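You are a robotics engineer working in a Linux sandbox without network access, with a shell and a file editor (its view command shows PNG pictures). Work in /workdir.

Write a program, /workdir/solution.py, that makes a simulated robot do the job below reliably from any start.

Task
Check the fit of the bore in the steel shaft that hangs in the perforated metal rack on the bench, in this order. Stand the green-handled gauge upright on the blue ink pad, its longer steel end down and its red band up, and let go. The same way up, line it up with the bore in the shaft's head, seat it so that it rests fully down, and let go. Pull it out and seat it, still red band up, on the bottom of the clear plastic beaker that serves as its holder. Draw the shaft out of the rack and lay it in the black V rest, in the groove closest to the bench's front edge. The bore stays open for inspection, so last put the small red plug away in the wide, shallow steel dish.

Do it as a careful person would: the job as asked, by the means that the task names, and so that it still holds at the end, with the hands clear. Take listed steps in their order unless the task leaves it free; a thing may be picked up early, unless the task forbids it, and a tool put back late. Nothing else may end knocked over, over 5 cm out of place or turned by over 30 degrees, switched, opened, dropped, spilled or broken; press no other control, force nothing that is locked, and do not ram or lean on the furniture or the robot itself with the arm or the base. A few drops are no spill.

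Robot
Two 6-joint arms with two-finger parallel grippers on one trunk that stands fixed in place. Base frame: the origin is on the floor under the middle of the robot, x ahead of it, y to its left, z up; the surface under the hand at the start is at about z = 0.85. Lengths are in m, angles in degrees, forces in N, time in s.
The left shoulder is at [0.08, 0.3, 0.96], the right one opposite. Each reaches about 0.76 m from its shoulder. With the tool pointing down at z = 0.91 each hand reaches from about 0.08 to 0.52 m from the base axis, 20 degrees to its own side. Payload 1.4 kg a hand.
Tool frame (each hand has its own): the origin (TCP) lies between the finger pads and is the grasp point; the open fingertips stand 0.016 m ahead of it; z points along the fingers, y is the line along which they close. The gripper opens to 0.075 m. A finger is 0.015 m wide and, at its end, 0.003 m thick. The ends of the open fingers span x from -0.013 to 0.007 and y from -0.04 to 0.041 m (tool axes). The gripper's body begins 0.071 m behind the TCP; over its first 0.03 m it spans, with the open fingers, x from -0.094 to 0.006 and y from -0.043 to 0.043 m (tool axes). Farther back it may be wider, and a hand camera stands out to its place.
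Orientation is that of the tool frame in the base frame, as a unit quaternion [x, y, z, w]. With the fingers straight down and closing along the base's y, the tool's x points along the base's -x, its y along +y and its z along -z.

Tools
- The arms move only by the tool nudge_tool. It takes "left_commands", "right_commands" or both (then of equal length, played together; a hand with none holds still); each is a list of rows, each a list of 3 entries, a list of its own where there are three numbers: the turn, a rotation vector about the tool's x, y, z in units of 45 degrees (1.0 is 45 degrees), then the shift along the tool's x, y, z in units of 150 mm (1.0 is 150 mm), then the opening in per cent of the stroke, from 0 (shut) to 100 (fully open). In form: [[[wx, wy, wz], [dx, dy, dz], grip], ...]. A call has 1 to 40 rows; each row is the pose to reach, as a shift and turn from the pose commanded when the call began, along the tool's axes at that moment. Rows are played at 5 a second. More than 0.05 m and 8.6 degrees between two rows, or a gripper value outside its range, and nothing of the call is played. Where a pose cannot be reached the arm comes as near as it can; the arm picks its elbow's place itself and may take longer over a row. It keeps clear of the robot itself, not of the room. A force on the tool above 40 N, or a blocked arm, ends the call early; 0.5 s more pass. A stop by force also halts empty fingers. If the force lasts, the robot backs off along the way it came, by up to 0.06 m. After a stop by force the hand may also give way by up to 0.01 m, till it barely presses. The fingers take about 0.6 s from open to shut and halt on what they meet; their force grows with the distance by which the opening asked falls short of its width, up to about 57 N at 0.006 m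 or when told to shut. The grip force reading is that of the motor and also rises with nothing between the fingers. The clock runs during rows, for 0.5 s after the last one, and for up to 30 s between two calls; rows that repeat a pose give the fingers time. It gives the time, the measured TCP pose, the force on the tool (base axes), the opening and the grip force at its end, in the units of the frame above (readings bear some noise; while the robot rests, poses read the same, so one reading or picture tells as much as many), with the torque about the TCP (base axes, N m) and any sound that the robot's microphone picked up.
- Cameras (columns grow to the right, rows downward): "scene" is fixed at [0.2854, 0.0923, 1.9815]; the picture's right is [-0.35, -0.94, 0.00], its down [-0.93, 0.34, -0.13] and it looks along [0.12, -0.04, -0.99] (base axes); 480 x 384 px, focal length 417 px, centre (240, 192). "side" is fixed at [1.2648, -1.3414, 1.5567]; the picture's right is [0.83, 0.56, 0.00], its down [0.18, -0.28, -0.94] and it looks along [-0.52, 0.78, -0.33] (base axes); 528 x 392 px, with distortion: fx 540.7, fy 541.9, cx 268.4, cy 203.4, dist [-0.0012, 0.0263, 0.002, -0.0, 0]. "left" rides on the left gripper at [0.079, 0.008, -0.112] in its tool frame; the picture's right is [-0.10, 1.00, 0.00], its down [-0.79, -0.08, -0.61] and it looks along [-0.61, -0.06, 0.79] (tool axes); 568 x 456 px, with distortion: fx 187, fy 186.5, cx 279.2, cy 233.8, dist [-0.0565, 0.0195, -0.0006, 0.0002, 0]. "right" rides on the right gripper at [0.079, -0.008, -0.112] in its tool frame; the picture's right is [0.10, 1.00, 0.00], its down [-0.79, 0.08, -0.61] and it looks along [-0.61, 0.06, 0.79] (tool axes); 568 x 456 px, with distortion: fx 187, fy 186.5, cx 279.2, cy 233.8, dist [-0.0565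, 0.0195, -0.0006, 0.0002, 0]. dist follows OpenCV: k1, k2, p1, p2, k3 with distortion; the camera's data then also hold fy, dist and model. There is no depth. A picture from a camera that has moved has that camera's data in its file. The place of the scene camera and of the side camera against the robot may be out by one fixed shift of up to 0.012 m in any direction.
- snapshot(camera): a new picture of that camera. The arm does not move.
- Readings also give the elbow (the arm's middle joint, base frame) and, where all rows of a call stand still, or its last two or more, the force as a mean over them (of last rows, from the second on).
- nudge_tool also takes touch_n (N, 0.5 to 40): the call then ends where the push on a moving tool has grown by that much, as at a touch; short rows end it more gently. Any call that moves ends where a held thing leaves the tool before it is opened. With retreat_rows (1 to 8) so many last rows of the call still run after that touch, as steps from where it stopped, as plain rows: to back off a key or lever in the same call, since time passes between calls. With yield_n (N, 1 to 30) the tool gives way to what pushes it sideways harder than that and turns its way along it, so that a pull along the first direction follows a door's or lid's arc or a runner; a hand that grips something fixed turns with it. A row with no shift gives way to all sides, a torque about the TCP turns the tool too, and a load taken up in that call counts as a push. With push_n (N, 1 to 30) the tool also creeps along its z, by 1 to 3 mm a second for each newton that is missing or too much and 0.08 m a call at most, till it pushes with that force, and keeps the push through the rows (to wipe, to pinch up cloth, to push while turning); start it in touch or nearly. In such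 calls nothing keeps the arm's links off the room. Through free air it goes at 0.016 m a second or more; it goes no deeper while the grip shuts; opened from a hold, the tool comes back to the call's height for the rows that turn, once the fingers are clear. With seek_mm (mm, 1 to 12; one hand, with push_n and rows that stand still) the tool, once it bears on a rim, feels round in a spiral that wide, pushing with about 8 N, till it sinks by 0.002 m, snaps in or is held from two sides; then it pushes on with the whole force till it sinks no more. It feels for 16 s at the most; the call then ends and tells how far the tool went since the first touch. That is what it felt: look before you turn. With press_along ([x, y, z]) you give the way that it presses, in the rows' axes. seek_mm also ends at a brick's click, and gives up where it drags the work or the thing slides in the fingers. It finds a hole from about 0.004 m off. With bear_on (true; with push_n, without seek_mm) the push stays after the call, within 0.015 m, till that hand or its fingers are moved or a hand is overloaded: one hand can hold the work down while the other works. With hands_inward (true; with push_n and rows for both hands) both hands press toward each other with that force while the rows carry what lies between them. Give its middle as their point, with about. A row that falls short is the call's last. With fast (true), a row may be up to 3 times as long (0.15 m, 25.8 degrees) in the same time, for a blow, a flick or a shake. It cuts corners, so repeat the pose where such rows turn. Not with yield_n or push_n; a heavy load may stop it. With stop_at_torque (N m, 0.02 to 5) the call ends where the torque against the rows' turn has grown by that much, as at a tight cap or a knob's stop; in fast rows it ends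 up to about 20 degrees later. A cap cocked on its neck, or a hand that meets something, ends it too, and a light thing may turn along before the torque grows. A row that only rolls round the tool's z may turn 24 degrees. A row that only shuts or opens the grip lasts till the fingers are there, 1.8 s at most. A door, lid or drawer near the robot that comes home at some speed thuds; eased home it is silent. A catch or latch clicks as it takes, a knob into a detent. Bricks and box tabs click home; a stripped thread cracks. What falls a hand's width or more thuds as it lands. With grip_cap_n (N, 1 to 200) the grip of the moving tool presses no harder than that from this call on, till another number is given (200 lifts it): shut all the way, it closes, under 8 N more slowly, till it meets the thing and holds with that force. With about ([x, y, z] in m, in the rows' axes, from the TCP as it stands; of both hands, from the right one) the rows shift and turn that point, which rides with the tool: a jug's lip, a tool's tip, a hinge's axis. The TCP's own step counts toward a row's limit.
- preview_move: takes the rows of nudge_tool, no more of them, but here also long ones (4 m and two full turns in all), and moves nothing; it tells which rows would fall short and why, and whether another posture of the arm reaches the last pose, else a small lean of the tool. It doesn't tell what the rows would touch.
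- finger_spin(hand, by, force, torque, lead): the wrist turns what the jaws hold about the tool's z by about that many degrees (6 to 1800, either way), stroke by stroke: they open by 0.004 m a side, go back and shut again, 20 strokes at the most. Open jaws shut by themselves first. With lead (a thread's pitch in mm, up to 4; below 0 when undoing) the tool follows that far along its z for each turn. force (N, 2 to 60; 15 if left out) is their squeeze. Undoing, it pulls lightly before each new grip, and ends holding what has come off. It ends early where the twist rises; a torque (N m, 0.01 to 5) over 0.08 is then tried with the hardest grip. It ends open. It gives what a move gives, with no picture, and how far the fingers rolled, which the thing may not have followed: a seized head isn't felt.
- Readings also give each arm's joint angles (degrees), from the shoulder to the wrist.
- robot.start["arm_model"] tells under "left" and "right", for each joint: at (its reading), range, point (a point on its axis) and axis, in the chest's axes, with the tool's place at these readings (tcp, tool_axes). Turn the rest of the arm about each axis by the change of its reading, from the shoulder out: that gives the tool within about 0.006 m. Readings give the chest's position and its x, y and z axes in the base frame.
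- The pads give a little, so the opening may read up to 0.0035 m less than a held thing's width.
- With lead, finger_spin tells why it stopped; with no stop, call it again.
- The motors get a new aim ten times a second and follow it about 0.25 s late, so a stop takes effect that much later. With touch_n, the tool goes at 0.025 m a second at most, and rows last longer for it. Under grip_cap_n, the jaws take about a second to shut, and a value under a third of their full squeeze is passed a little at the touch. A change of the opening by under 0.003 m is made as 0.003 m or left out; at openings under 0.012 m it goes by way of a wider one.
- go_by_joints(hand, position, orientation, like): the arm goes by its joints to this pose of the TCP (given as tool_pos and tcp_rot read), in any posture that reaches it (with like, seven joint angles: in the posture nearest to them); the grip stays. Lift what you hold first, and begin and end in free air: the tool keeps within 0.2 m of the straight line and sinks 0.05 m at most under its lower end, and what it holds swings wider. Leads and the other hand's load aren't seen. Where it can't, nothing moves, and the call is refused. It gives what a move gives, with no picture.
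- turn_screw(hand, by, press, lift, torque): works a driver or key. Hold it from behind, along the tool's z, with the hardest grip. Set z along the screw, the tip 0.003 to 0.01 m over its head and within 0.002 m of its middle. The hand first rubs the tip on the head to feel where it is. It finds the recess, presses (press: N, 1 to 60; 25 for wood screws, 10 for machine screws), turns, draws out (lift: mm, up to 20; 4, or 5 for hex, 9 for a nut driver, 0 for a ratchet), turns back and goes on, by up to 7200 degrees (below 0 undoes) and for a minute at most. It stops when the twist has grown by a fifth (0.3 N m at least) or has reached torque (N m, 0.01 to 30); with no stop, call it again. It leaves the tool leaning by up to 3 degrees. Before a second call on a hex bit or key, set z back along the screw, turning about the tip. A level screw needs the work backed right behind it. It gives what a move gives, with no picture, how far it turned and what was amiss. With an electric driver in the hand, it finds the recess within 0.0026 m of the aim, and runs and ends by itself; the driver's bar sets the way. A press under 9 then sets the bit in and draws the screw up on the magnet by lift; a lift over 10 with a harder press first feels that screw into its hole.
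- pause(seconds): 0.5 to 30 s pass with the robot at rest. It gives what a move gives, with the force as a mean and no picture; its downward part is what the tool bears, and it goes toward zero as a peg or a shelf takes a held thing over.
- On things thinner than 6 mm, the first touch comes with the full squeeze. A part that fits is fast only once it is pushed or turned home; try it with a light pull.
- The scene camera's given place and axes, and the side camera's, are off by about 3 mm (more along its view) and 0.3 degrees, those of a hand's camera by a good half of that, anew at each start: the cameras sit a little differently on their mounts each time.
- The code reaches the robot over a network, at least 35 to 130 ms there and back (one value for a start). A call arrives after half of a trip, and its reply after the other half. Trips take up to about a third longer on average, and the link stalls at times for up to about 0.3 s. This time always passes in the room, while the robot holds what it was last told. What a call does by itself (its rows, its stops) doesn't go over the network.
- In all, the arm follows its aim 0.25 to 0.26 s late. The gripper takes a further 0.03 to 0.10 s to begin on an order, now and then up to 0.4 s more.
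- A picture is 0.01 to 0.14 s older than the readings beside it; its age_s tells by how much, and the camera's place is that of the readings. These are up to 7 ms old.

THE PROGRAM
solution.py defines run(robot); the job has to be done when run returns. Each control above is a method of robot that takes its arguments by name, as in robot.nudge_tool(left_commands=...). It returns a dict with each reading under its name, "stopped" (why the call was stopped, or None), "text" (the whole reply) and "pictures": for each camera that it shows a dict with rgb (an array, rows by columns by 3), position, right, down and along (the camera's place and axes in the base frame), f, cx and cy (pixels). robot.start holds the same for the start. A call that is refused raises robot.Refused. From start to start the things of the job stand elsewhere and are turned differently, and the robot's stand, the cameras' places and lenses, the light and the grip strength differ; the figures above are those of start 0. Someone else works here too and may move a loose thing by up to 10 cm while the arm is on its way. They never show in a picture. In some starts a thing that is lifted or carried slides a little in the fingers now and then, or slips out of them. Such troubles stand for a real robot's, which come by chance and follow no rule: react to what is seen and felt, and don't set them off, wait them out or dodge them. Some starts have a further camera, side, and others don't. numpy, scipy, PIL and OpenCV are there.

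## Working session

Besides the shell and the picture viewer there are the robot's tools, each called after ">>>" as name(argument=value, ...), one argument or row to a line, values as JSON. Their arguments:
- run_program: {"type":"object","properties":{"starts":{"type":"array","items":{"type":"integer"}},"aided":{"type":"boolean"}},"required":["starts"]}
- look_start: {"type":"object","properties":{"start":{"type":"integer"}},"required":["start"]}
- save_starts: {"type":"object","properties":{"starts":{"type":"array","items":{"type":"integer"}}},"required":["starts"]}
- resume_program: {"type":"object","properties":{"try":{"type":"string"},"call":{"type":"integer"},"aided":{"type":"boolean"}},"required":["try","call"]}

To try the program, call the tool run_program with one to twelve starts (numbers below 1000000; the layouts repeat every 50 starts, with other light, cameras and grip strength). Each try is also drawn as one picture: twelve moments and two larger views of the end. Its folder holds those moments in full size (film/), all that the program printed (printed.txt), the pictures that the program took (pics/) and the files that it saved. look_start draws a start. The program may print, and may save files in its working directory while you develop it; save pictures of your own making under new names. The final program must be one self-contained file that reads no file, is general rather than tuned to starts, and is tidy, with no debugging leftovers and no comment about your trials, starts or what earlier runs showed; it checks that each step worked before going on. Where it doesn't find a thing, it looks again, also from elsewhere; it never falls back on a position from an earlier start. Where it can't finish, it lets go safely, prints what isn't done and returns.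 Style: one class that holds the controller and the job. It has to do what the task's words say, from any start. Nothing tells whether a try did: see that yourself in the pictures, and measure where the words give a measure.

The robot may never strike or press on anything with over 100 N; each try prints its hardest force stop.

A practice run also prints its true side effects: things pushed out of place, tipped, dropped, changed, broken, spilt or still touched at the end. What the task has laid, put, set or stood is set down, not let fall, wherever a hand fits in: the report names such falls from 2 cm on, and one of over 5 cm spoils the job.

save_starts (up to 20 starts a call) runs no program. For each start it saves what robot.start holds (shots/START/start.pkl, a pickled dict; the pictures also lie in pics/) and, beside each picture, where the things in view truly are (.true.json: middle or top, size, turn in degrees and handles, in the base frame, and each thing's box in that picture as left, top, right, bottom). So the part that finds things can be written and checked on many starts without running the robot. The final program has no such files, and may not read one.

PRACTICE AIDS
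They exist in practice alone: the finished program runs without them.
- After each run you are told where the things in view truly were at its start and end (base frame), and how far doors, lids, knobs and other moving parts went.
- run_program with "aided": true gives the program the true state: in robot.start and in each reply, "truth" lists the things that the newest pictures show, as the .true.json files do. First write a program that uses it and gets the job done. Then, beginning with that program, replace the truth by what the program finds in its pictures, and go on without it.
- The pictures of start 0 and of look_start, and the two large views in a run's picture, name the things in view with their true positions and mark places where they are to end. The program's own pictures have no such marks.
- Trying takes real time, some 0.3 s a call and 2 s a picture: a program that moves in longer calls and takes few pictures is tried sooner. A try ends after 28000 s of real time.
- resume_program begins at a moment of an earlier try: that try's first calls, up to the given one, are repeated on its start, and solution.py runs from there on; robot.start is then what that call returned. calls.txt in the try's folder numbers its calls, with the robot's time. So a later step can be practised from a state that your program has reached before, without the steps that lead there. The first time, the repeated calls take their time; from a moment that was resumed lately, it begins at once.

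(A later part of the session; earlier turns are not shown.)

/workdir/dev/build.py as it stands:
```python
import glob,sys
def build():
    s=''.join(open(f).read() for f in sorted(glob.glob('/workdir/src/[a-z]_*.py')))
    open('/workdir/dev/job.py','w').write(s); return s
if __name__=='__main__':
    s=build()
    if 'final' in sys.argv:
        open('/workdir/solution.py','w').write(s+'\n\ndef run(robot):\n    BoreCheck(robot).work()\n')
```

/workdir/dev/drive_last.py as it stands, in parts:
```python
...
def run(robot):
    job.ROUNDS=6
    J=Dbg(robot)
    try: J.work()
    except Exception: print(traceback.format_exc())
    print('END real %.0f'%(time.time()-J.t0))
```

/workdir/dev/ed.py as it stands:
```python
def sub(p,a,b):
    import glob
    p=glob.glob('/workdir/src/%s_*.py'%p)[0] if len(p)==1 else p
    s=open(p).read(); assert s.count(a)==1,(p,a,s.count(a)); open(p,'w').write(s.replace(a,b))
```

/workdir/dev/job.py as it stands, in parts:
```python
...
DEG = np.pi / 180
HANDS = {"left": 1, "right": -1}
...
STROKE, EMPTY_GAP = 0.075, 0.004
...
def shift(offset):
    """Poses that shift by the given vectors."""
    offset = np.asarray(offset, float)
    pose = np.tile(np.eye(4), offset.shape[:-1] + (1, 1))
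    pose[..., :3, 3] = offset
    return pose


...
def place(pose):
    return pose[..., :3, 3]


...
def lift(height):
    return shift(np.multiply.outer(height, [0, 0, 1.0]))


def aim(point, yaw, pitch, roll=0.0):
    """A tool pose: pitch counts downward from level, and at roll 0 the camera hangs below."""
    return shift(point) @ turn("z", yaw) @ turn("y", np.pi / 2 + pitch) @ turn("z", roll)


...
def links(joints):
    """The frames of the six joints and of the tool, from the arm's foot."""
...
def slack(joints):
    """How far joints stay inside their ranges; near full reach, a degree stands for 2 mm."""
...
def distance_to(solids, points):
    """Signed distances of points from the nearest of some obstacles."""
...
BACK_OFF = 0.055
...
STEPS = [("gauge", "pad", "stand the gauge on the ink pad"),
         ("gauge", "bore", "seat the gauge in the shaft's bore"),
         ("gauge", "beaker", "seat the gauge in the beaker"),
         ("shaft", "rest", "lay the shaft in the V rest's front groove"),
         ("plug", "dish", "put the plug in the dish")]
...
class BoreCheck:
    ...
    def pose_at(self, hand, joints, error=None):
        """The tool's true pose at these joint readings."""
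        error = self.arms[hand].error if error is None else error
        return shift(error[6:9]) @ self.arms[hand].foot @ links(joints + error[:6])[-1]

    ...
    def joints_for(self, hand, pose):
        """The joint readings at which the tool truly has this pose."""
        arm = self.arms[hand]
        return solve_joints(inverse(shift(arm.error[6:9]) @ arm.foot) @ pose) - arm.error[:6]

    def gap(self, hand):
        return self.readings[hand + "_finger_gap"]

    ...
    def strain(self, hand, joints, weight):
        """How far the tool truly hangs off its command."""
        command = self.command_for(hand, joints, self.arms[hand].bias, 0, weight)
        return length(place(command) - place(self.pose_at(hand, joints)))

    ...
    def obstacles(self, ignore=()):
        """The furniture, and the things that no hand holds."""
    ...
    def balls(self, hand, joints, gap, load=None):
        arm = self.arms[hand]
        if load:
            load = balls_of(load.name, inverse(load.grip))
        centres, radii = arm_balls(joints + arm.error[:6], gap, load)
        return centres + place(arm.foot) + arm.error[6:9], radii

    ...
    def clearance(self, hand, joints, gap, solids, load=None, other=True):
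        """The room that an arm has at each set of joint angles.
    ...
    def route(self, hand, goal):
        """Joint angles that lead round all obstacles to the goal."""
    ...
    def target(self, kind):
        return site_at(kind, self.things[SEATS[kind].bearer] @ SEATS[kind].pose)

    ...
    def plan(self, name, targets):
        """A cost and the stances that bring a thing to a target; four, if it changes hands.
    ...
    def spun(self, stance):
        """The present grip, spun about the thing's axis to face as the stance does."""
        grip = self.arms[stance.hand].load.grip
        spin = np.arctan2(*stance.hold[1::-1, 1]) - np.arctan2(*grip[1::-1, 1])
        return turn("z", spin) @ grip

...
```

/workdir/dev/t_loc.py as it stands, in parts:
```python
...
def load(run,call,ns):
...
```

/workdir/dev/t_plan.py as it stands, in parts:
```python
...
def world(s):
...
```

View /workdir/runs/049_start109/film.png

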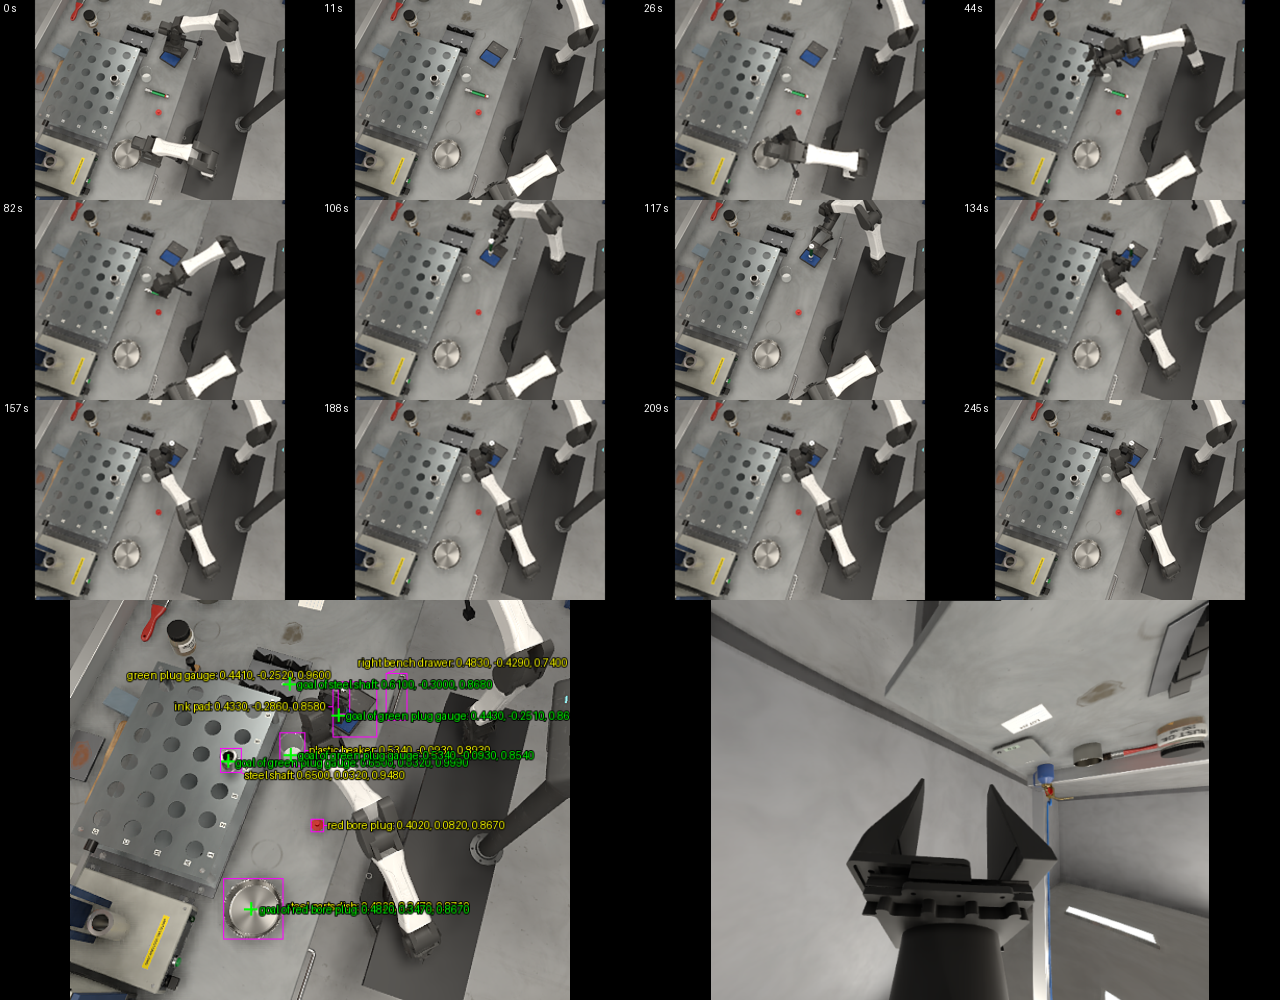

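```bash
cd /workdir; cat src/d_motion.py; tail -22 runs/049_start109/calls.txt | tr '\n' ';'
```

```text
class Setback(Exception):
    """A step went wrong; the job looks at the bench again and takes it up afresh."""


class BoreCheck:
    """The controller of both arms, and the job."""

    def __init__(self, robot):
        self.robot = robot
        self.readings = robot.start
        self.troubles = Setback, robot.Refused, ValueError, LookupError, cv2.error
        self.random = np.random.default_rng(0)
        self.holes = self.edge = self.first_picture = self.beaker_home = None
        self.scene_fix = np.eye(4)
        self.things = {}
        self.seats = {}
        self.unseen = set()
        self.done = set()
        self.setbacks = 0
        self.arms = {}
        chest = np.array(robot.start["chest position"])
        for hand, side in HANDS.items():
            arm = self.arms[hand] = Record(
                foot=shift(chest + [0.06, 0.3 * side, 0]), error=ERROR_MEAN.copy(), sightings=[],
                bias=np.zeros(6), drag=np.zeros(6), weight=0.0, centre=np.eye(4), opening=STROKE,
                load=None, way_out=None, strain_limit=STRAIN_LIMIT)
            arm.aim, arm.command = self.read_joints(hand), self.read_pose(hand)

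    # Where the arms are.

    def read_pose(self, hand):
        """The tool's pose as the motors tell it."""
        pose = shift(self.readings[hand + "_tool_pos"])
        pose[:3, :3] = Rotation.from_quat(self.readings[hand + "_tcp_rot"]).as_matrix()
        return pose

    def read_joints(self, hand):
        return solve_joints(inverse(self.arms[hand].foot) @ self.read_pose(hand))

    def pose_at(self, hand, joints, error=None):
        """The tool's true pose at these joint readings."""
        error = self.arms[hand].error if error is None else error
        return shift(error[6:9]) @ self.arms[hand].foot @ links(joints + error[:6])[-1]

    def tool(self, hand):
        return self.pose_at(hand, self.read_joints(hand))

    def joints_for(self, hand, pose):
        """The joint readings at which the tool truly has this pose."""
        arm = self.arms[hand]
        return solve_joints(inverse(shift(arm.error[6:9]) @ arm.foot) @ pose) - arm.error[:6]

    def gap(self, hand):
        return self.readings[hand + "_finger_gap"]

    # Moving.

    def command_for(self, hand, joints, bias, drag, weight):
        """The poses to ask for, so that the soft joints come to rest at these angles.

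        The drag tells, from -1 to 1, which way each joint has turned last.
        """
        frames = links(joints)
        axes = np.stack([frame[..., :3, k] for frame, k in zip(frames, (2, 1, 1, 1, 0, 2))], -2)
        centre = place(frames[-1] @ self.arms[hand].centre)
        levers = np.stack([centre - place(frame) for frame in frames[:6]], -2)
        sag = np.cross(axes, levers)[..., 2] * np.asarray(weight)[..., None] / JOINT_STIFFNESS
        lead = bias + sag + drag * (JOINT_DRAG + LOAD_DRAG * np.abs(sag))
        return self.arms[hand].foot @ links(within_range(joints + lead))[-1]

    def strain(self, hand, joints, weight):
        """How far the tool truly hangs off its command."""
        command = self.command_for(hand, joints, self.arms[hand].bias, 0, weight)
        return length(place(command) - place(self.pose_at(hand, joints)))

    def adopt_pose(self, hand):
        """Makes the arm stay where it is."""
        arm = self.arms[hand]
        arm.aim, arm.bias, arm.drag = self.read_joints(hand), np.zeros(6), np.zeros(6)
        self.move({hand: [arm.aim]}, hops=True)

    def call(self, control, commands, **arguments):
        """Works one of the robot's controls, which leaves the hands with these commands.

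        An early stop, or a hand that has lost its load, is a setback.
        """
        reply = getattr(self.robot, control)(**arguments)
        if "left_tool_pos" in reply:
            self.readings = reply
        stop = reply.get("stopped") or next((key for key in reply if "out of reach" in key), "")
        for hand, command in commands.items():
            self.arms[hand].command = self.read_pose(hand) if stop else command
            self.arms[hand].strain_limit *= 0.9 if "blocked" in stop else 1
        if stop:
            raise Setback(f"a move ended early: {stop}")
        for hand, arm in self.arms.items():
            if arm.load and self.gap(hand) < EMPTY_GAP:
                raise Setback(f"the {arm.load.name} has left the {hand} hand")
        return reply

    def hop(self, hand, command):
        """Commands one pose outright, or by rows where the robot declines that."""
        try:
            self.call("go_by_joints", {hand: command}, hand=hand, position=place(command).tolist(),
                      orientation=Rotation.from_matrix(command[:3, :3]).as_quat().tolist(),
                      like=list(self.readings[hand + "_joint angles"]))
        except self.robot.Refused:
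            self.nudge({hand: between(self.arms[hand].command, command, 3)})

    def nudge(self, plans):
        """Commands rows of poses, and the fingers' opening, for one hand or both."""
        rows = {hand + "_commands": [[(row[:3] / (45 * DEG)).tolist(), (row[3:] / 0.15).tolist(),
                                      float(100 * self.arms[hand].opening / STROKE)]
                                     for row in untwist(inverse(self.arms[hand].command) @ poses)]
                for hand, poses in plans.items()}
        self.call("nudge_tool", {hand: poses[-1] for hand, poses in plans.items()}, **rows)

    def move(self, paths, weights=None, hops=False):
        """Plays rows of joint angles, while the weight that each hand bears changes evenly.

        Rows of nudge_tool take a large strain for a blocked arm, the sooner if the tool hardly
        moves, so there the arm hops.
        """
        count, plans = max(map(len, paths.values())), {}
        for hand, path in paths.items():
            arm = self.arms[hand]
            if slack(np.array(path)).min() < -3 * DEG:
                raise Setback(f"the {hand} arm can't reach")
            path = within_range(np.vstack([path] + [path[-1]] * (count - len(path))))
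            biases, drags = [], []
            for step in np.diff(np.vstack([arm.aim, path]), axis=0):
                arm.drag = np.clip(arm.drag + step / (0.25 * DEG), -1, 1)
                arm.bias = arm.bias * np.exp(-np.abs(step) / (15 * DEG))
                biases.append(arm.bias)
                drags.append(arm.drag)
            loads = np.linspace(arm.weight, (weights or {}).get(hand, arm.weight), count + 1)
            plans[hand] = self.command_for(hand, path, np.array(biases), np.array(drags), loads[1:])
            way = length(place(self.pose_at(hand, path[-1]) - self.pose_at(hand, arm.aim)))
            limit = arm.strain_limit * (0.55 if way < 0.006 and len(paths) == 1 else 1)
            hops = hops or self.strain(hand, path, loads[-1]).max() > limit
            arm.aim, arm.weight = path[-1], loads[-1]
        if hops:
            for row, hand in itertools.product(range(count), plans):
                self.hop(hand, plans[hand][row])
        else:
            for first in range(0, count, 40):
                self.nudge({hand: poses[first:first + 40] for hand, poses in plans.items()})

    def pace(self, hand, path, speed):
        """Rows along a way of joint angles, eased at both ends, at a speed in m/s at most."""
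        path = np.vstack([self.arms[hand].aim, path])
        marks = np.linspace(0, len(path) - 1, 12 * len(path) - 11)
        path = np.column_stack([np.interp(marks, range(len(path)), column) for column in path.T])
        poses = links(path)[-1]
        steps = untwist(inverse(poses[:-1]) @ poses[1:])
        turning = np.maximum(length(steps[:, :3]), np.abs(np.diff(path, axis=0)).max(1))
        rows = np.r_[0, np.cumsum(np.maximum(length(steps[:, 3:]) / (speed / 5),
                                             turning / min(5.5 * DEG, speed * 0.9)) + 1e-9)]
        count = int(np.ceil(rows[-1])) + (2 if rows[-1] > 2 else 0)
        ease = np.minimum(1, np.minimum(np.arange(1, count + 1), np.arange(count, 0, -1)) / 3)
        marks = np.cumsum(ease) / ease.sum() * rows[-1]
        return np.column_stack([np.interp(marks, rows, column) for column in path.T])

    def glide(self, hand, poses, speed=0.05):
        """Takes the tool through one or more poses on straight lines."""
        poses = [self.pose_at(hand, self.arms[hand].aim), *np.reshape(poses, (-1, 4, 4))]
        path = self.joints_for(hand, np.vstack([between(first, last, 8)
                                                for first, last in zip(poses, poses[1:])]))
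        self.move({hand: self.pace(hand, path, speed)})

    def bear(self, weights, rows=5):
        """Lets hands take up or give up weight, in newtons, where they are."""
        self.move({hand: [self.arms[hand].aim] * rows for hand in weights}, weights)

    def miss(self, hand):
        """How far the tool rests from where it was sent."""
        return place(self.tool(hand)) - place(self.pose_at(hand, self.arms[hand].aim))

    def settle(self, hand, across=0.0015, height=0.004, tries=6):
        """Corrects the command in free air until the tool rests where it was sent."""
        arm = self.arms[hand]
        for _ in range(tries):
            miss, joints = self.miss(hand), self.read_joints(hand)
            if length(miss[:2]) < across and abs(miss[2]) < height:
                return
            goal, arm.aim = arm.aim, joints
            arm.bias = arm.bias + 0.6 * np.clip(goal - joints, -2 * DEG, 2 * DEG)
            self.move({hand: [goal] * 2})

    def open_to(self, hand, opening):
        """Sets the fingers' opening and gives them time."""
        self.arms[hand].opening = opening
        self.nudge({hand: np.array([self.arms[hand].command] * 3)})

    # Keeping clear.

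    def obstacles(self, ignore=()):
        """The furniture, and the things that no hand holds."""
        solids = [box((-1, -2, 0), (2, 2, BENCH)), box((-1, -0.15, 0), (0.13, 0.15, 3)),
                  box((-1, -0.5, 0), (0.13, 0.5, 0.92))]
        if self.holes is None:
            return solids + [box((0.5, -2, 0), (2, 2, 1.05))]
        (front, right, _), (back, left, _) = self.holes.min(0), self.holes.max(0)
        solids += [box((front - 0.057, right - 0.06, 0), (back + 0.06, left + 0.06, RACK_TOP)),
                   box((front - 0.057, right - 0.085, 0), (back, right, BENCH + 0.012)),
                   box((front - 0.075, left + 0.07, 0), (2, 2, 0.96)),
                   box((front + 0.02, left + 0.09, 0), (2, 2, 1.5)),
                   box((front + 0.18, -2, 0), (2, right, 1.0))]
        held = [arm.load.name for arm in self.arms.values() if arm.load]
        for name, pose in self.things.items():
            if name not in held and name not in ignore:
                solids += solids_of(name, pose)
        return solids

    def balls(self, hand, joints, gap, load=None):
        arm = self.arms[hand]
        if load:
            load = balls_of(load.name, inverse(load.grip))
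        centres, radii = arm_balls(joints + arm.error[:6], gap, load)
        return centres + place(arm.foot) + arm.error[6:9], radii

    def resting_balls(self, hand, laden=False):
        """The balls that cover an arm where it is now."""
        load = self.arms[hand].load if laden else None
        return self.balls(hand, self.read_joints(hand), self.gap(hand), load)

    def clearance(self, hand, joints, gap, solids, load=None, other=True):
        """The room that an arm has at each set of joint angles.

        The fingertips need less, and the beaker, which tips at a touch, needs twice as much.
        """
        centres, radii = self.balls(hand, joints, gap, load)
        beaker = solids_of("beaker", self.things["beaker"]) if "beaker" in self.things else []
        room = np.minimum(distance_to(solids, centres), (distance_to(beaker, centres) + radii) / 2)
        if other:
            others = self.resting_balls(OTHER[hand], other == "laden")
            room = np.minimum(room, apart(centres, *others))
        return ((room - radii) / np.clip(radii / 0.009, 0.3, 1)).min(-1)

    def route(self, hand, goal):
        """Joint angles that lead round all obstacles to the goal."""
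        arm, solids = self.arms[hand], self.obstacles()

        def room(joints):
            return self.clearance(hand, joints, self.gap(hand), solids, arm.load, "laden")

        ends = np.array([arm.aim, goal])
        at_ends = room(ends) - 0.003

        def free(joints):
            allowed = at_ends + 0.06 * np.abs(joints[:, None] - ends).max(-1)
            return room(joints) > np.minimum(allowed.min(1), 0.025)

        for scatter in (0.2, 0.35, 0.5):
            share = np.clip(self.random.uniform(-0.3, 1.3, (120, 1)), 0, 1)
            nodes = ends[0] + share * (ends[1] - ends[0]) + scatter * self.random.random((120, 1)) \
                * (self.random.standard_normal((120, 6)) * 0.7 + [0, -1, -0.7, 0.7, 0, 0])
            nodes = nodes[slack(nodes) > 0]
            nodes = np.vstack([ends, nodes[free(nodes)]])
            spans = length((nodes[:, None] - nodes) * [1, 1, 0.8, 0.5, 0.4, 0.25])
            queue, reached = [(0.0, 0.0, (0,))], set()
            while queue:
                _, cost, path = heapq.heappop(queue)
                if path[-1] in reached:
                    continue
                if len(path) > 1:
                    first, last = nodes[list(path[-2:])]
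                    count = 2 + int(np.abs(last - first).max() / (1.5 * DEG))
                    if not free(np.linspace(first, last, count)).all():
                        continue
                if path[-1] == 1:
                    return nodes[list(path[1:])]
                reached.add(path[-1])
                for node in set(range(len(nodes))) - reached:
                    further = cost + spans[path[-1], node] + 0.05
                    heapq.heappush(queue, (further + spans[node, 1], further, path + (node,)))
        raise Setback(f"the {hand} arm has no free way")

    def travel(self, hand, pose):
        """Takes the tool to a pose by a free way."""
        speed = 0.1 if self.arms[hand].load else 0.16
        self.move({hand: self.pace(hand, self.route(hand, self.joints_for(hand, pose)), speed)})

    def park(self, hand):
        side = HANDS[hand]
        pose = aim([0.28, 0.56 * side, 1.15], 50 * DEG * side, 45 * DEG)
        if length(place(self.tool(hand)) - place(pose)) > 0.04:
            self.travel(hand, pose)

    # Looking.

    def look(self, camera):
        """A new picture, with the camera's true pose as far as it is known."""
        view = new_view(self.call("snapshot", {}, camera=camera)["pictures"][camera])
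        view.camera = camera
        if camera in HANDS:
            view.joints = self.read_joints(camera)
            view.mount = inverse(self.arms[camera].foot @ links(view.joints)[-1]) @ view.pose
            view.pose = self.arms[camera].mount = view.mount
            for side in (1, -1):
                finger = (FINGER_HULL + [0, self.gap(camera) / 2, 0]) * [1, side, 1]
                cv2.fillConvexPoly(view.free, cv2.convexHull(
                    project(view, finger).astype(np.int32)), 0)
            view.free[int(project(view, np.array(BODY_EDGE))[1]):] = 0
            view.pose = self.camera_pose(view, self.arms[camera].error)
        else:
            view.pose, view.first = self.scene_fix @ view.pose, self.first_picture
        for hand in set(HANDS) - {camera}:
            centres, radii = self.resting_balls(hand)
            for centre, radius in zip(centres, radii):
                pixels = project(view, centre + 1.25 * radius * SPHERE)
                if np.abs(pixels).max() < 9999:
                    cv2.fillConvexPoly(view.free, cv2.convexHull(pixels.astype(np.int32)), 0)
        for hand, arm in self.arms.items():
            if arm.load:
                self.things[arm.load.name] = self.tool(hand) @ inverse(arm.load.grip)
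        return view

    def camera_pose(self, view, error):
        return self.pose_at(view.camera, view.joints, error) @ view.mount @ twist(error[9:])

    def sight(self, view):
        """Fixes a hand's view on the rack's holes and calibrates that arm with it."""
        arm = self.arms[view.camera]
        spread = np.r_[[DEG] * 3, [0.004] * 3] * (3.0, 1.5, 0.7)[min(len(arm.sightings), 2)]
        pivot = place(self.pose_at(view.camera, view.joints))
        pose, quality = sight_rack(view, self.holes, pivot, spread)
        if quality < 0.3:
            return False
        view.pose = pose
        arm.sightings = arm.sightings[-7:] + [
            Record(camera=view.camera, joints=view.joints, mount=view.mount, pose=pose)]

        def misses(error):
            return np.concatenate(
                [untwist(inverse(seen.pose) @ self.camera_pose(seen, error)) / SIGHTING_SPREAD
                 for seen in arm.sightings] + [(error - ERROR_MEAN) / ERROR_SPREAD])
        arm.error = least_squares(misses, arm.error, x_scale=ERROR_SPREAD, loss="soft_l1",
                                  f_scale=2).x
        return True
118 216.4 s go_by_joints;119 217.2 s go_by_joints;120 220.8 s go_by_joints;121 221.5 s go_by_joints;122 222.3 s go_by_joints;123 223.1 s go_by_joints;124 223.8 s go_by_joints;125 228.5 s go_by_joints;126 229.3 s go_by_joints;127 230.0 s go_by_joints;128 230.8 s go_by_joints;129 231.6 s go_by_joints;130 234.3 s go_by_joints;131 235.0 s go_by_joints;132 235.8 s go_by_joints;133 236.6 s go_by_joints;134 237.4 s go_by_joints;135 241.8 s go_by_joints;136 242.6 s go_by_joints;137 243.4 s go_by_joints;138 244.2 s go_by_joints;139 244.9 s go_by_joints;
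```

```bash
cd /workdir/dev; export OMP_NUM_THREADS=1; cat > t_legs.py <<'E'
# stores the legs (state, hand, goal) of the planned job in layouts, with noisy things
from t_plan import *
import copy
def setq(J,h,q,gap):
    a=J.arms[h]; a.aim=q; p=a.foot@links(q)[-1]
    J.readings[h+'_tool_pos']=place(p); J.readings[h+'_tcp_rot']=Rotation.from_matrix(p[:3,:3]).as_quat(); J.readings[h+'_finger_gap']=gap
def parkq(J,h): s=HANDS[h]; return J.joints_for(h,aim([0.28,0.56*s,1.15],50*DEG*s,45*DEG))
def snap(J): return pickle.dumps(({k:v for k,v in vars(J).items() if k not in('robot','readings','troubles')},{k:v for k,v in J.readings.items() if k.startswith(('left_','right_'))}))
if __name__=='__main__':
  for s in eval(sys.argv[1]):
    J=world(s); th=J.things; J.readings=dict(J.readings); L=[]
    def leg(h,q,what,gap=None):
        L.append((s,what,h,q,snap(J))); setq(J,h,q,J.gap(h) if gap is None else gap)
    def at(st,k,back=0,up=0): return J.joints_for(st.hand,lift(up)@st.site.path[k]@st.hold@lift(-back))
    def hold(st,name): J.arms[st.hand].load=Record(name=name,grip=st.hold,width=st.width,lean=st.lean,source=st.site,shaken=False)
    for h in HANDS: setq(J,h,parkq(J,h),STROKE)
    for name,kind,_ in STEPS:
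        tg=J.target(kind); c,P=J.plan(name,[tg])
        if not P: continue
        a=P[0]; leg(a.hand,at(a,0,BACK_OFF),'to '+a.site.kind+' '+name,a.gap); hold(a,name); setq(J,a.hand,at(a,-1),a.width)
        if len(P)==4:
            g,t=P[1:3]; leg(g.hand,at(g,0),'from '+a.site.kind+' to air '+name); th[name]=g.site.path[0]
            leg(t.hand,at(t,0,BACK_OFF),'to air '+name,t.gap); hold(t,name); setq(J,t.hand,at(t,0),t.width)
            J.arms[g.hand].load=None; setq(J,g.hand,at(g,0,BACK_OFF),g.gap); leg(g.hand,parkq(J,g.hand),'air to park '+name)
        b=P[-1]; q=next(q for q in (at(b,-1,0,u) for u in (0.02,0.01,0)) if slack(q)>0)
        leg(b.hand,q,'from '+P[-2].site.kind+' over '+kind+' '+name); J.arms[b.hand].load=None; th[name]=tg.path[0]; J.seats[name]=kind
        setq(J,b.hand,at(b,0,BACK_OFF),b.gap); leg(b.hand,parkq(J,b.hand),kind+' to park '+name)
    pickle.dump(L,open('/workdir/v/legs_%02d.pkl'%s,'wb'))
E
cat > t_route.py <<'E'
from t_plan import *
import glob
J=world(0); bad=0; n=0; T=0; rng=np.random.default_rng(int(sys.argv[2]))
for s in eval(sys.argv[1]):
    for s,what,h,q,blob in pickle.load(open('/workdir/v/legs_%02d.pkl'%s,'rb')):
        d,r=pickle.loads(blob); vars(J).update(d); J.readings=r; J.random=rng
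        for k in ('beaker','dish','plug'): J.things[k]=shift(np.r_[rng.normal(0,0.003,2),0])@J.things[k]
        t=time.time(); n+=1
        try: p=J.route(h,q); ok=True
        except Setback: ok=False; bad+=1
        t=time.time()-t; T+=t
        if not ok or t>float(sys.argv[3]):
            print(s,what,h,ok,'%.1fs'%t,mm(J.clearance(h,np.array([J.arms[h].aim,q]),J.gap(h),J.obstacles(),J.arms[h].load,'laden')),flush=True)
print(bad,'of',n,'%.0fs'%T)
E
time python t_legs.py '[9]'; python t_route.py '[9]*3' 0 1
```

```text
9 from bench over pad gauge right True 1.9s [13.5 34.7]
9 to pad gauge left True 3.0s [93.7 15.6]
9 from air over rest shaft right True 1.5s [41.3 18.7]
9 from bench over pad gauge right True 2.3s [15.9 34.7]
9 to pad gauge left True 3.2s [93.7 18.7]
9 from air over rest shaft right True 2.4s [44.4 18.7]
9 from bench over pad gauge right True 2.0s [16.3 34.7]
9 from air over rest shaft right True 2.0s [38.6 18.7]
0 of 54 23s
real	0m10.604s
user	0m9.990s
sys	0m0.537s
```

```bash
cd /workdir/dev; export OMP_NUM_THREADS=1; cat drive_last.py; sed 's/J=Dbg(robot)/job.ROUNDS=3; J=Dbg(robot)/' drive_last.py > ../solution.py; nohup python t_legs.py 'range(50)' > /tmp/legs.txt 2>&1 &
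```

```text
import sys,os; sys.path.insert(0,'/workdir/dev')
from dbg import *
import traceback
def run(robot):
    job.ROUNDS=6
    J=Dbg(robot)
    try: J.work()
    except Exception: print(traceback.format_exc())
    print('END real %.0f'%(time.time()-J.t0))
```

>>> run_program(
  starts=[109,107],
  aided=true,
)

```text
start 109: the program ran to its end; ended at 182 s after 95 calls; force stops 0; side effects: plug gauge is still touched; picture: runs/050_start109/film.png
truly, at the start (base frame, m): green plug gauge middle [0.447, -0.02, 0.863], turned -90.0 degrees; ink pad top [0.443, -0.251, 0.864], turned 163.0 degrees; shaft bore at A4 top [0.65, 0.032, 0.999], turned -90.0 degrees; beaker top [0.534, -0.093, 0.854], turned 13.0 degrees; steel shaft middle [0.65, 0.032, 0.948], turned -16.0 degrees; black V rest front groove top [0.61, -0.3, 0.868], turned -90.0 degrees; red bore plug middle [0.402, 0.082, 0.867], turned -136.0 degrees; steel parts dish middle [0.482, 0.347, 0.871], turned 91.0 degrees; ink pad middle [0.433, -0.286, 0.858], turned 163.0 degrees; right bench drawer middle [0.483, -0.429, 0.74], slid to 0.0 (shut 0.0, open 0.34); plastic beaker middle [0.534, -0.093, 0.893], turned 13.0 degrees; left bench drawer middle [0.483, 0.47, 0.74], slid to 0.0 (shut 0.0, open 0.34); leak tester start button middle [0.61, 0.528, 0.886], slid to -0.0 (shut 0.0, open 0.004); leak tester power switch middle [0.607, 0.577, 0.879], turned to 0.0 degrees (shut 0.0, open 90.0); route card middle [0.66, -0.65, 0.85], turned -86.0 degrees
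truly, at the end (base frame, m): green plug gauge middle [0.439, -0.256, 0.935], turned 141.0 degrees; ink pad top [0.443, -0.251, 0.864], turned 163.0 degrees; shaft bore at A4 top [0.65, 0.032, 0.999], turned -90.0 degrees; beaker top [0.534, -0.093, 0.854], turned 13.0 degrees; steel shaft middle [0.65, 0.032, 0.948], turned -16.0 degrees; black V rest front groove top [0.61, -0.3, 0.868], turned -90.0 degrees; red bore plug middle [0.402, 0.082, 0.867], turned -136.0 degrees; steel parts dish middle [0.482, 0.347, 0.871], turned 91.0 degrees; ink pad middle [0.433, -0.286, 0.858], turned 163.0 degrees; plastic beaker middle [0.534, -0.093, 0.893], turned 13.0 degrees; right bench drawer middle [0.483, -0.429, 0.74], slid to 0.0 (shut 0.0, open 0.34)
truly, parts that move: right bench drawer slides from 0 (shut) to 340 (open) mm: 0 at the start, 0 to 0 on the way, 0 at the end; left bench drawer slides from 0 (shut) to 340 (open) mm: 0 at the start, 0 to 0 on the way, 0 at the end; leak tester start button slides from 0 (shut) to 4 (open) mm: -0 at the start, -0 to -0 on the way, -0 at the end; leak tester power switch turns from 0 (shut) to 90 (open) degrees: 0 at the start, 0 to 0 on the way, 0 at the end; clamp wedge bolt slides from 0 (shut) to 72 (open) mm: 0 at the start, 0 to 0 on the way, 0 at the end; red sealing clamp turns from 0 (shut) to 100 (open) degrees: 100 at the start, 100 to 100 on the way, 100 at the end

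start 107: the program ran to its end; ended at 637 s after 359 calls; force stops 0; side effects: none; picture: runs/050_start107/film.png
truly, at the start (base frame, m): green plug gauge middle [0.447, -0.02, 0.863], turned -90.0 degrees; ink pad top [0.42, -0.348, 0.864], turned 62.0 degrees; shaft bore at A4 top [0.65, 0.032, 0.999], turned -90.0 degrees; beaker top [0.541, -0.097, 0.854], turned -102.0 degrees; steel shaft middle [0.65, 0.032, 0.948], turned -16.0 degrees; black V rest front groove top [0.61, -0.3, 0.868], turned -90.0 degrees; red bore plug middle [0.435, 0.042, 0.867], turned -77.0 degrees; steel parts dish middle [0.458, 0.273, 0.871], turned 106.0 degrees; ink pad middle [0.388, -0.331, 0.858], turned 62.0 degrees; right bench drawer middle [0.483, -0.429, 0.74], slid to 0.0 (shut 0.0, open 0.34); plastic beaker middle [0.541, -0.097, 0.893], turned -102.0 degrees; left bench drawer middle [0.483, 0.47, 0.74], slid to 0.0 (shut 0.0, open 0.34); leak tester start button middle [0.61, 0.528, 0.886], slid to -0.0 (shut 0.0, open 0.004); leak tester power switch middle [0.607, 0.577, 0.879], turned to 0.0 degrees (shut 0.0, open 90.0); route card middle [0.66, -0.65, 0.85], turned -86.0 degrees
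truly, at the end (base frame, m): green plug gauge middle [0.533, -0.105, 0.922], turned -149.0 degrees; ink pad top [0.42, -0.348, 0.864], turned 62.0 degrees; shaft bore at A4 top [0.61, -0.347, 0.888], turned -180.0 degrees; beaker top [0.541, -0.097, 0.854], turned -102.0 degrees; steel shaft middle [0.61, -0.296, 0.888], turned -180.0 degrees; black V rest front groove top [0.61, -0.3, 0.868], turned -90.0 degrees; red bore plug middle [0.455, 0.274, 0.881], turned -35.0 degrees; steel parts dish middle [0.458, 0.273, 0.871], turned 106.0 degrees; ink pad middle [0.388, -0.331, 0.858], turned 62.0 degrees; leak tester start button middle [0.61, 0.528, 0.886], slid to -0.0 (shut 0.0, open 0.004); leak tester power switch middle [0.607, 0.577, 0.879], turned to 0.0 degrees (shut 0.0, open 90.0)
truly, parts that move: right bench drawer slides from 0 (shut) to 340 (open) mm: 0 at the start, 0 to 0 on the way, 0 at the end; left bench drawer slides from 0 (shut) to 340 (open) mm: 0 at the start, 0 to 0 on the way, 0 at the end; leak tester start button slides from 0 (shut) to 4 (open) mm: -0 at the start, -0 to -0 on the way, -0 at the end; leak tester power switch turns from 0 (shut) to 90 (open) degrees: 0 at the start, 0 to 0 on the way, 0 at the end; clamp wedge bolt slides from 0 (shut) to 72 (open) mm: 0 at the start, 0 to 0 on the way, 0 at the end; red sealing clamp turns from 0 (shut) to 100 (open) degrees: 100 at the start, 100 to 100 on the way, 100 at the end
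```

```bash
cd /workdir/dev; cp final_049.py ../solution.py; ./lg 050_start109 'bring gauge bore' 42; echo; grep -n -B7 -A3 '!!' ../runs/050_start107/log.txt | sed 's/  */ /g; s/\[ /[/g' | cut -c1-170 | head -30
```

```text
 > bring gauge bore
PLAN gauge bore c3.8 l:pad g 83 l 10 p 10 q5 53 q6 13 | l:bore g 83 l 10 p 10 q5 -3 q6 -1 1.7s
 > take gauge
 #52 t123.4 r n24 at [280. -560.1 1152.5] miss [0. -0.1 2.5] gap 57.6 w0.0 
 > grasp gauge
 #53 t131.4 l n34 at [437.3 -194.8 960.2] miss [1.1 0.8 4.] gap 58.0 w0.0 
 track gauge [13] True q 0.52 moved [-2.8 -1.7 4.2] [0. -0.] err [-0.6 -1.1 4.7] tilt 0.0 true 0
 #55 t134.5 l n10 at [424.5 -250.7 953.4] miss [-0.6 0.2 2.5] gap 58.0 w0.0 
 #56 t136.0 l n3 at [424.7 -251.1 953.3] miss [-0.4 -0.2 2.4] gap 20.2 w0.0 
 #57 t136.8 l n0 at [424.8 -251.1 953.5] miss [-0.3 -0.2 2.6] gap 20.2 w2.6 T[426 -254 933]/0
 #58 t137.6 l n0 at [425.1 -251.4 954.2] miss [-0.1 -0.5 3.3] gap 20.2 w2.6 T[426 -254 933]/0
 #59 t138.4 l n0 at [425. -251.5 954.4] miss [-0.2 -0.6 3.5] gap 20.2 w2.6 T[426 -254 933]/0
 #60 t139.1 l n0 at [425. -251.2 954.5] miss [-0.2 -0.3 3.6] gap 20.2 w2.6 T[426 -254 933]/0
 #61 t139.9 l n0 at [425.2 -251.4 954.5] miss [0. -0.5 3.6] gap 20.2 w2.6 T[426 -254 933]/0
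 > draw_out left
 #62 t140.7 l n0 at [424.2 -250.1 961.1] miss [-0.4 0.9 -13.7] gap 20.2 w2.6 T[424 -252 937]/2
 #63 t141.5 l n0 at [425. -250.8 984.4] miss [0.2 0.4 3.] gap 17.8 w2.6 T[425 -258 935]/9
 #64 t142.2 l n0 at [425.1 -250.9 984.1] miss [0.3 0.3 2.7] gap 17.8 w2.6 T[425 -259 935]/9
 #65 t143.0 l n0 at [425.1 -250.9 984.2] miss [0.3 0.3 2.8] gap 17.8 w2.6 T[425 -259 935]/9
PLAN gauge bore c0.6 l:bore g 85 l 10 p 10 q5 7 q6 0 0.9s
 > line_up gauge
Setback: the left arm has no free way.
 > recover
 #66 t147.0 l n0 at [425.6 -250.6 983.9] miss [0.5 0.3 -0.3] gap 17.8 w2.6 T[425 -259 935]/9
 #67 t147.8 r n0 at [279.8 -560. 1153.9] miss [0.3 0.2 -0.1] gap 57.6 w0.0 
 #68 t148.5 l n0 at [425.6 -250.6 983.9] miss [0.5 0.3 -0.3] gap 17.8 w2.6 T[425 -259 935]/9
 #69 t149.3 l n0 at [425.6 -250.6 983.9] miss [0.5 0.3 -0.3] gap 17.8 w2.6 T[425 -259 935]/9
 #70 t150.1 l n0 at [425.6 -250.6 983.9] miss [0.5 0.3 -0.3] gap 17.8 w2.6 T[425 -259 935]/9
Setback: the left arm has no free way.
 > recover
 #71 t153.2 l n0 at [425.7 -250.5 983.7] miss [0.1 0.1 -0.2] gap 17.8 w2.6 T[425 -259 935]/9
 #72 t154.0 r n0 at [279.9 -559.8 1153.9] miss [0.2 0.1 -0.] gap 57.6 w0.0 
 #73 t154.7 l n0 at [425.7 -250.5 983.7] miss [0.1 0.1 -0.2] gap 17.8 w2.6 T[425 -259 935]/9
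 #74 t155.5 l n0 at [425.7 -250.5 983.7] miss [0.1 0.1 -0.2] gap 17.8 w2.6 T[425 -259 935]/9
 #75 t156.3 l n0 at [425.7 -250.5 983.7] miss [0.1 0.1 -0.2] gap 17.8 w2.6 T[425 -259 935]/9
Setback: the left arm has no free way.
 > recover
 #76 t160.7 l n0 at [425.7 -250.5 983.6] miss [-0. 0. -0.1] gap 17.8 w2.6 T[425 -259 935]/9
 #77 t161.5 r n0 at [279.9 -559.8 1153.8] miss [0. 0. 0.] gap 57.6 w0.0 
 #78 t162.3 l n0 at [425.7 -250.5 983.6] miss [0. 0. -0.1] gap 17.8 w2.6 T[425 -259 935]/9
 #79 t163.0 l n0 at [425.7 -250.5 983.6] miss [0. 0. -0.1] gap 17.8 w2.6 T[425 -259 935]/9
 #80 t163.8 l n0 at [425.7 -250.5 983.6] miss [0. 0. -0.1] gap 17.8 w2.6 T[425 -259 935]/9

120- #75 t194.3 r n2 at [650.2 32.4 1182.9] miss [0.7 0.6 -3.1] dq [-0. 0.2 -0.1 0.2 -0. 0.1] gap 26.3 w2.6 T[646 35 1121]/1
121- > set_down gauge
122- #76 t196.9 r n10 at [640.4 26.2 1171.5] miss [1.4 0.3 -4.2] dq [0. 0.3 -0. 0.1 0.3 0.2] gap 26.3 w2.6 T[642 32 1109]/7
123- #77 t197.7 r n0 at [639.3 26.6 1172.5] miss [0.2 0.6 -3.2] dq [0.1 0.1 0.3 -0.1 0.3 0.2] gap 26.3 w2.6 T[641 31 1111]/7
124- #78 t198.5 r n0 at [639.2 26.6 1172.6] miss [0.1 0.6 -3.1] dq [0.1 0.1 0.3 -0.1 0.4 0.1] gap 26.3 w2.6 T[641 31 1111]/7
125- #79 t199.3 r n0 at [638.8 25.9 1174.7] miss [-0.3 -0.1 -1. ] dq [-0.1 -0.1 0.2 0.1 -0.5 0.1] gap 26.3 w2.6 T[641 32 1113]/7
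126- #80 t200.1 r n0 at [638.9 25.9 1174.5] miss [-0.2 -0.1 -1.2] dq [-0.1 -0.1 0.2 0. -0.5 0.1] gap 26.3 w2.6 T[641 32 1113]/7
127: #81 !! nudge_tool a move ended early: stopped in row 7 (right hand): the arm was blocked; the commanded pose is now the measured one
128-Setback: a move ended early: stopped in row 7 (right hand): the arm was blocked; the commanded pose is now the measured one.
129- > recover
130- #82 t203.4 l n0 at [280.4 559.1 1150.5] miss [0.2 -0.2 0. ] dq [-0.1 -0. 0. 0. -0. -0. ] gap 75.0 w0.0 
```

```bash
cd /workdir/dev; export OMP_NUM_THREADS=1; cat > t_r109.py <<'E'
from t_legs import *
import glob
def state(run,n,what):
    J=world(0); J.readings=dict(J.readings)
    d,w,args=pickle.load(open('/workdir/runs/%s/s%03d_%s.pkl'%(run,n,what),'rb')); vars(J).update(d)
    for h,a in J.arms.items(): setq(J,h,a.aim,a.load.width if a.load else a.opening)
    return J,args
if __name__=='__main__':
    J,(name,st)=state('050_start109',65,'line_up'); h=st.hand; a=J.arms[h]
    room=lambda q: J.clearance(h,q,J.gap(h),J.obstacles(),a.load,'laden')
    p=J.pose_at(h,a.aim); print('q',dg(a.aim),mm(room(a.aim)))
    for up in (0.01,0.02,0.04,0.06,0.09,0.12,0.16):
        q=J.joints_for(h,lift(up)@p); print(up,dg(q).round(),dg(slack(q)),mm(room(q)),'need',mm(room(a.aim)-0.003+0.06*np.abs(q-a.aim).max()))
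    goal=J.joints_for(h,lift(0.02)@st.site.path[-1]@J.spun(st)); print(dg(goal),mm(room(goal)))
    for k in range(4):
        t=time.time()
        try: P=J.route(h,goal); Q=np.vstack([np.linspace(x,y,30) for x,y in zip([a.aim,*P],P)]); print(len(P),mm(room(Q)[::6]).round(),'%.1fs'%(time.time()-t))
        except Setback as e: print(e)
    J,_=state('050_start107',75,'set_down'); a=J.arms['right']; print('strain',J.strain('right',a.aim,2.6),a.strain_limit)
E
python t_r109.py; ls /workdir/v/legs_* | wc -l
```

```text
q [-44.84  54.82  56.7   -7.41  53.03  12.62] 10.5
0.01 [-45.  54.  55.  -5.  53.  13.] 16.1 10.1 need 9.6
0.02 [-45.  54.  53.  -3.  53.  13.] 14.74 9.8 need 11.7
0.04 [-45.  54.  49.   1.  53.  13.] 11.75 9.6 need 16.2
0.06 [-45.  54.  44.   6.  53.  13.] 8.41 9.9 need 21.3
0.09 [-45.  57.  33.  15.  53.  13.] 2.78 10.6 need 32.8
0.12 [-45.  71.  -4.  36.  53.  13.] -3.6 5.0 need 70.7
0.16 [-45.  77. -23.  50.  53.  13.] -13.52 4.3 need 90.5
[-22.89  32.47  57.25   7.69   7.13   0.38] 20.3
the left arm has no free way
the left arm has no free way
3 [10. 10. 10. 10. 10. 10. 16. 22. 30. 38. 45. 48. 50. 53. 56.] 1.2s
the left arm has no free way
strain 0.05945642373327924 0.068
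50
```

```bash
cd /workdir/dev; export OMP_NUM_THREADS=1; cat > e1.py <<'E'
from ed import sub
sub('d','''        """Joint angles that lead round all obstacles to the goal."""''','''        """Joint angles that lead round all obstacles to the goal.

        The room has to grow on the way from either end: at once, or else after some grace.
        """''')
sub('d','''            allowed = at_ends + 0.06 * np.abs(joints[:, None] - ends).max(-1)
            return room(joints) > np.minimum(allowed.min(1), 0.025)

        for scatter in (0.2, 0.35, 0.5):
''','''            way = np.maximum(np.abs(joints[:, None] - ends).max(-1) - grace, 0)
            return room(joints) > np.minimum((at_ends + 0.06 * way).min(1), 0.025)

        for grace, scatter in itertools.product((0.0, 0.15, 0.4, 0.8), (0.2, 0.35, 0.5)):
''')
E
python e1.py; python build.py; cat >> t_r109.py <<'E'
    J,(name,st)=state('050_start109',65,'line_up'); a=J.arms[h]
    c,r=J.balls(h,a.aim,J.gap(h),a.load); S=J.obstacles()
    for i,s in enumerate(S):
        d=(distance_to([s],c)-r)/np.clip(r/0.009,0.3,1)
        if d.min()<0.03: print(i,mm(d.min()),mm(c[d.argmin()]),r[d.argmin()])
E
python t_r109.py | tail -9; python t_route.py 'range(50)' 0 4
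```

```text
[-22.89  32.47  57.25   7.69   7.13   0.38] 20.3
2 [10. 10. 18. 23. 30. 36. 41. 45. 40. 19.] 1.7s
3 [10. 10. 10. 10. 10. 10. 20. 35. 49. 64. 79. 72. 67. 64. 61.] 1.6s
2 [10.  8. 13. 15. 18. 21. 30. 37. 45. 26.] 2.1s
2 [10.  8. 14. 17. 19. 22. 30. 38. 45. 24.] 1.2s
strain 0.05945642373327924 0.068
1 10.5 [ 183.4  165.1 1074.3] 0.045
8 17.1 [ 424.2 -255.2  897.1] 0.014
9 24.2 [ 445.9 -116.8  918. ] 0.022
7 from air over rest shaft right True 4.1s [47.1 18.7]
8 from bench over pad gauge right True 4.7s [38.  34.7]
9 to pad gauge left True 4.3s [93.7 14.9]
15 from bench over pad gauge right True 6.8s [38.  34.7]
22 from bench over pad gauge right True 5.7s [23.9 34.7]
31 to pad gauge left True 5.5s [93.7 20.4]
40 from air over rest shaft right True 6.8s [41.3 18.7]
43 from air over rest shaft right True 7.7s [50.2 16. ]
46 from air over rest shaft right True 4.6s [53.5  8.3]
0 of 963 361s
```

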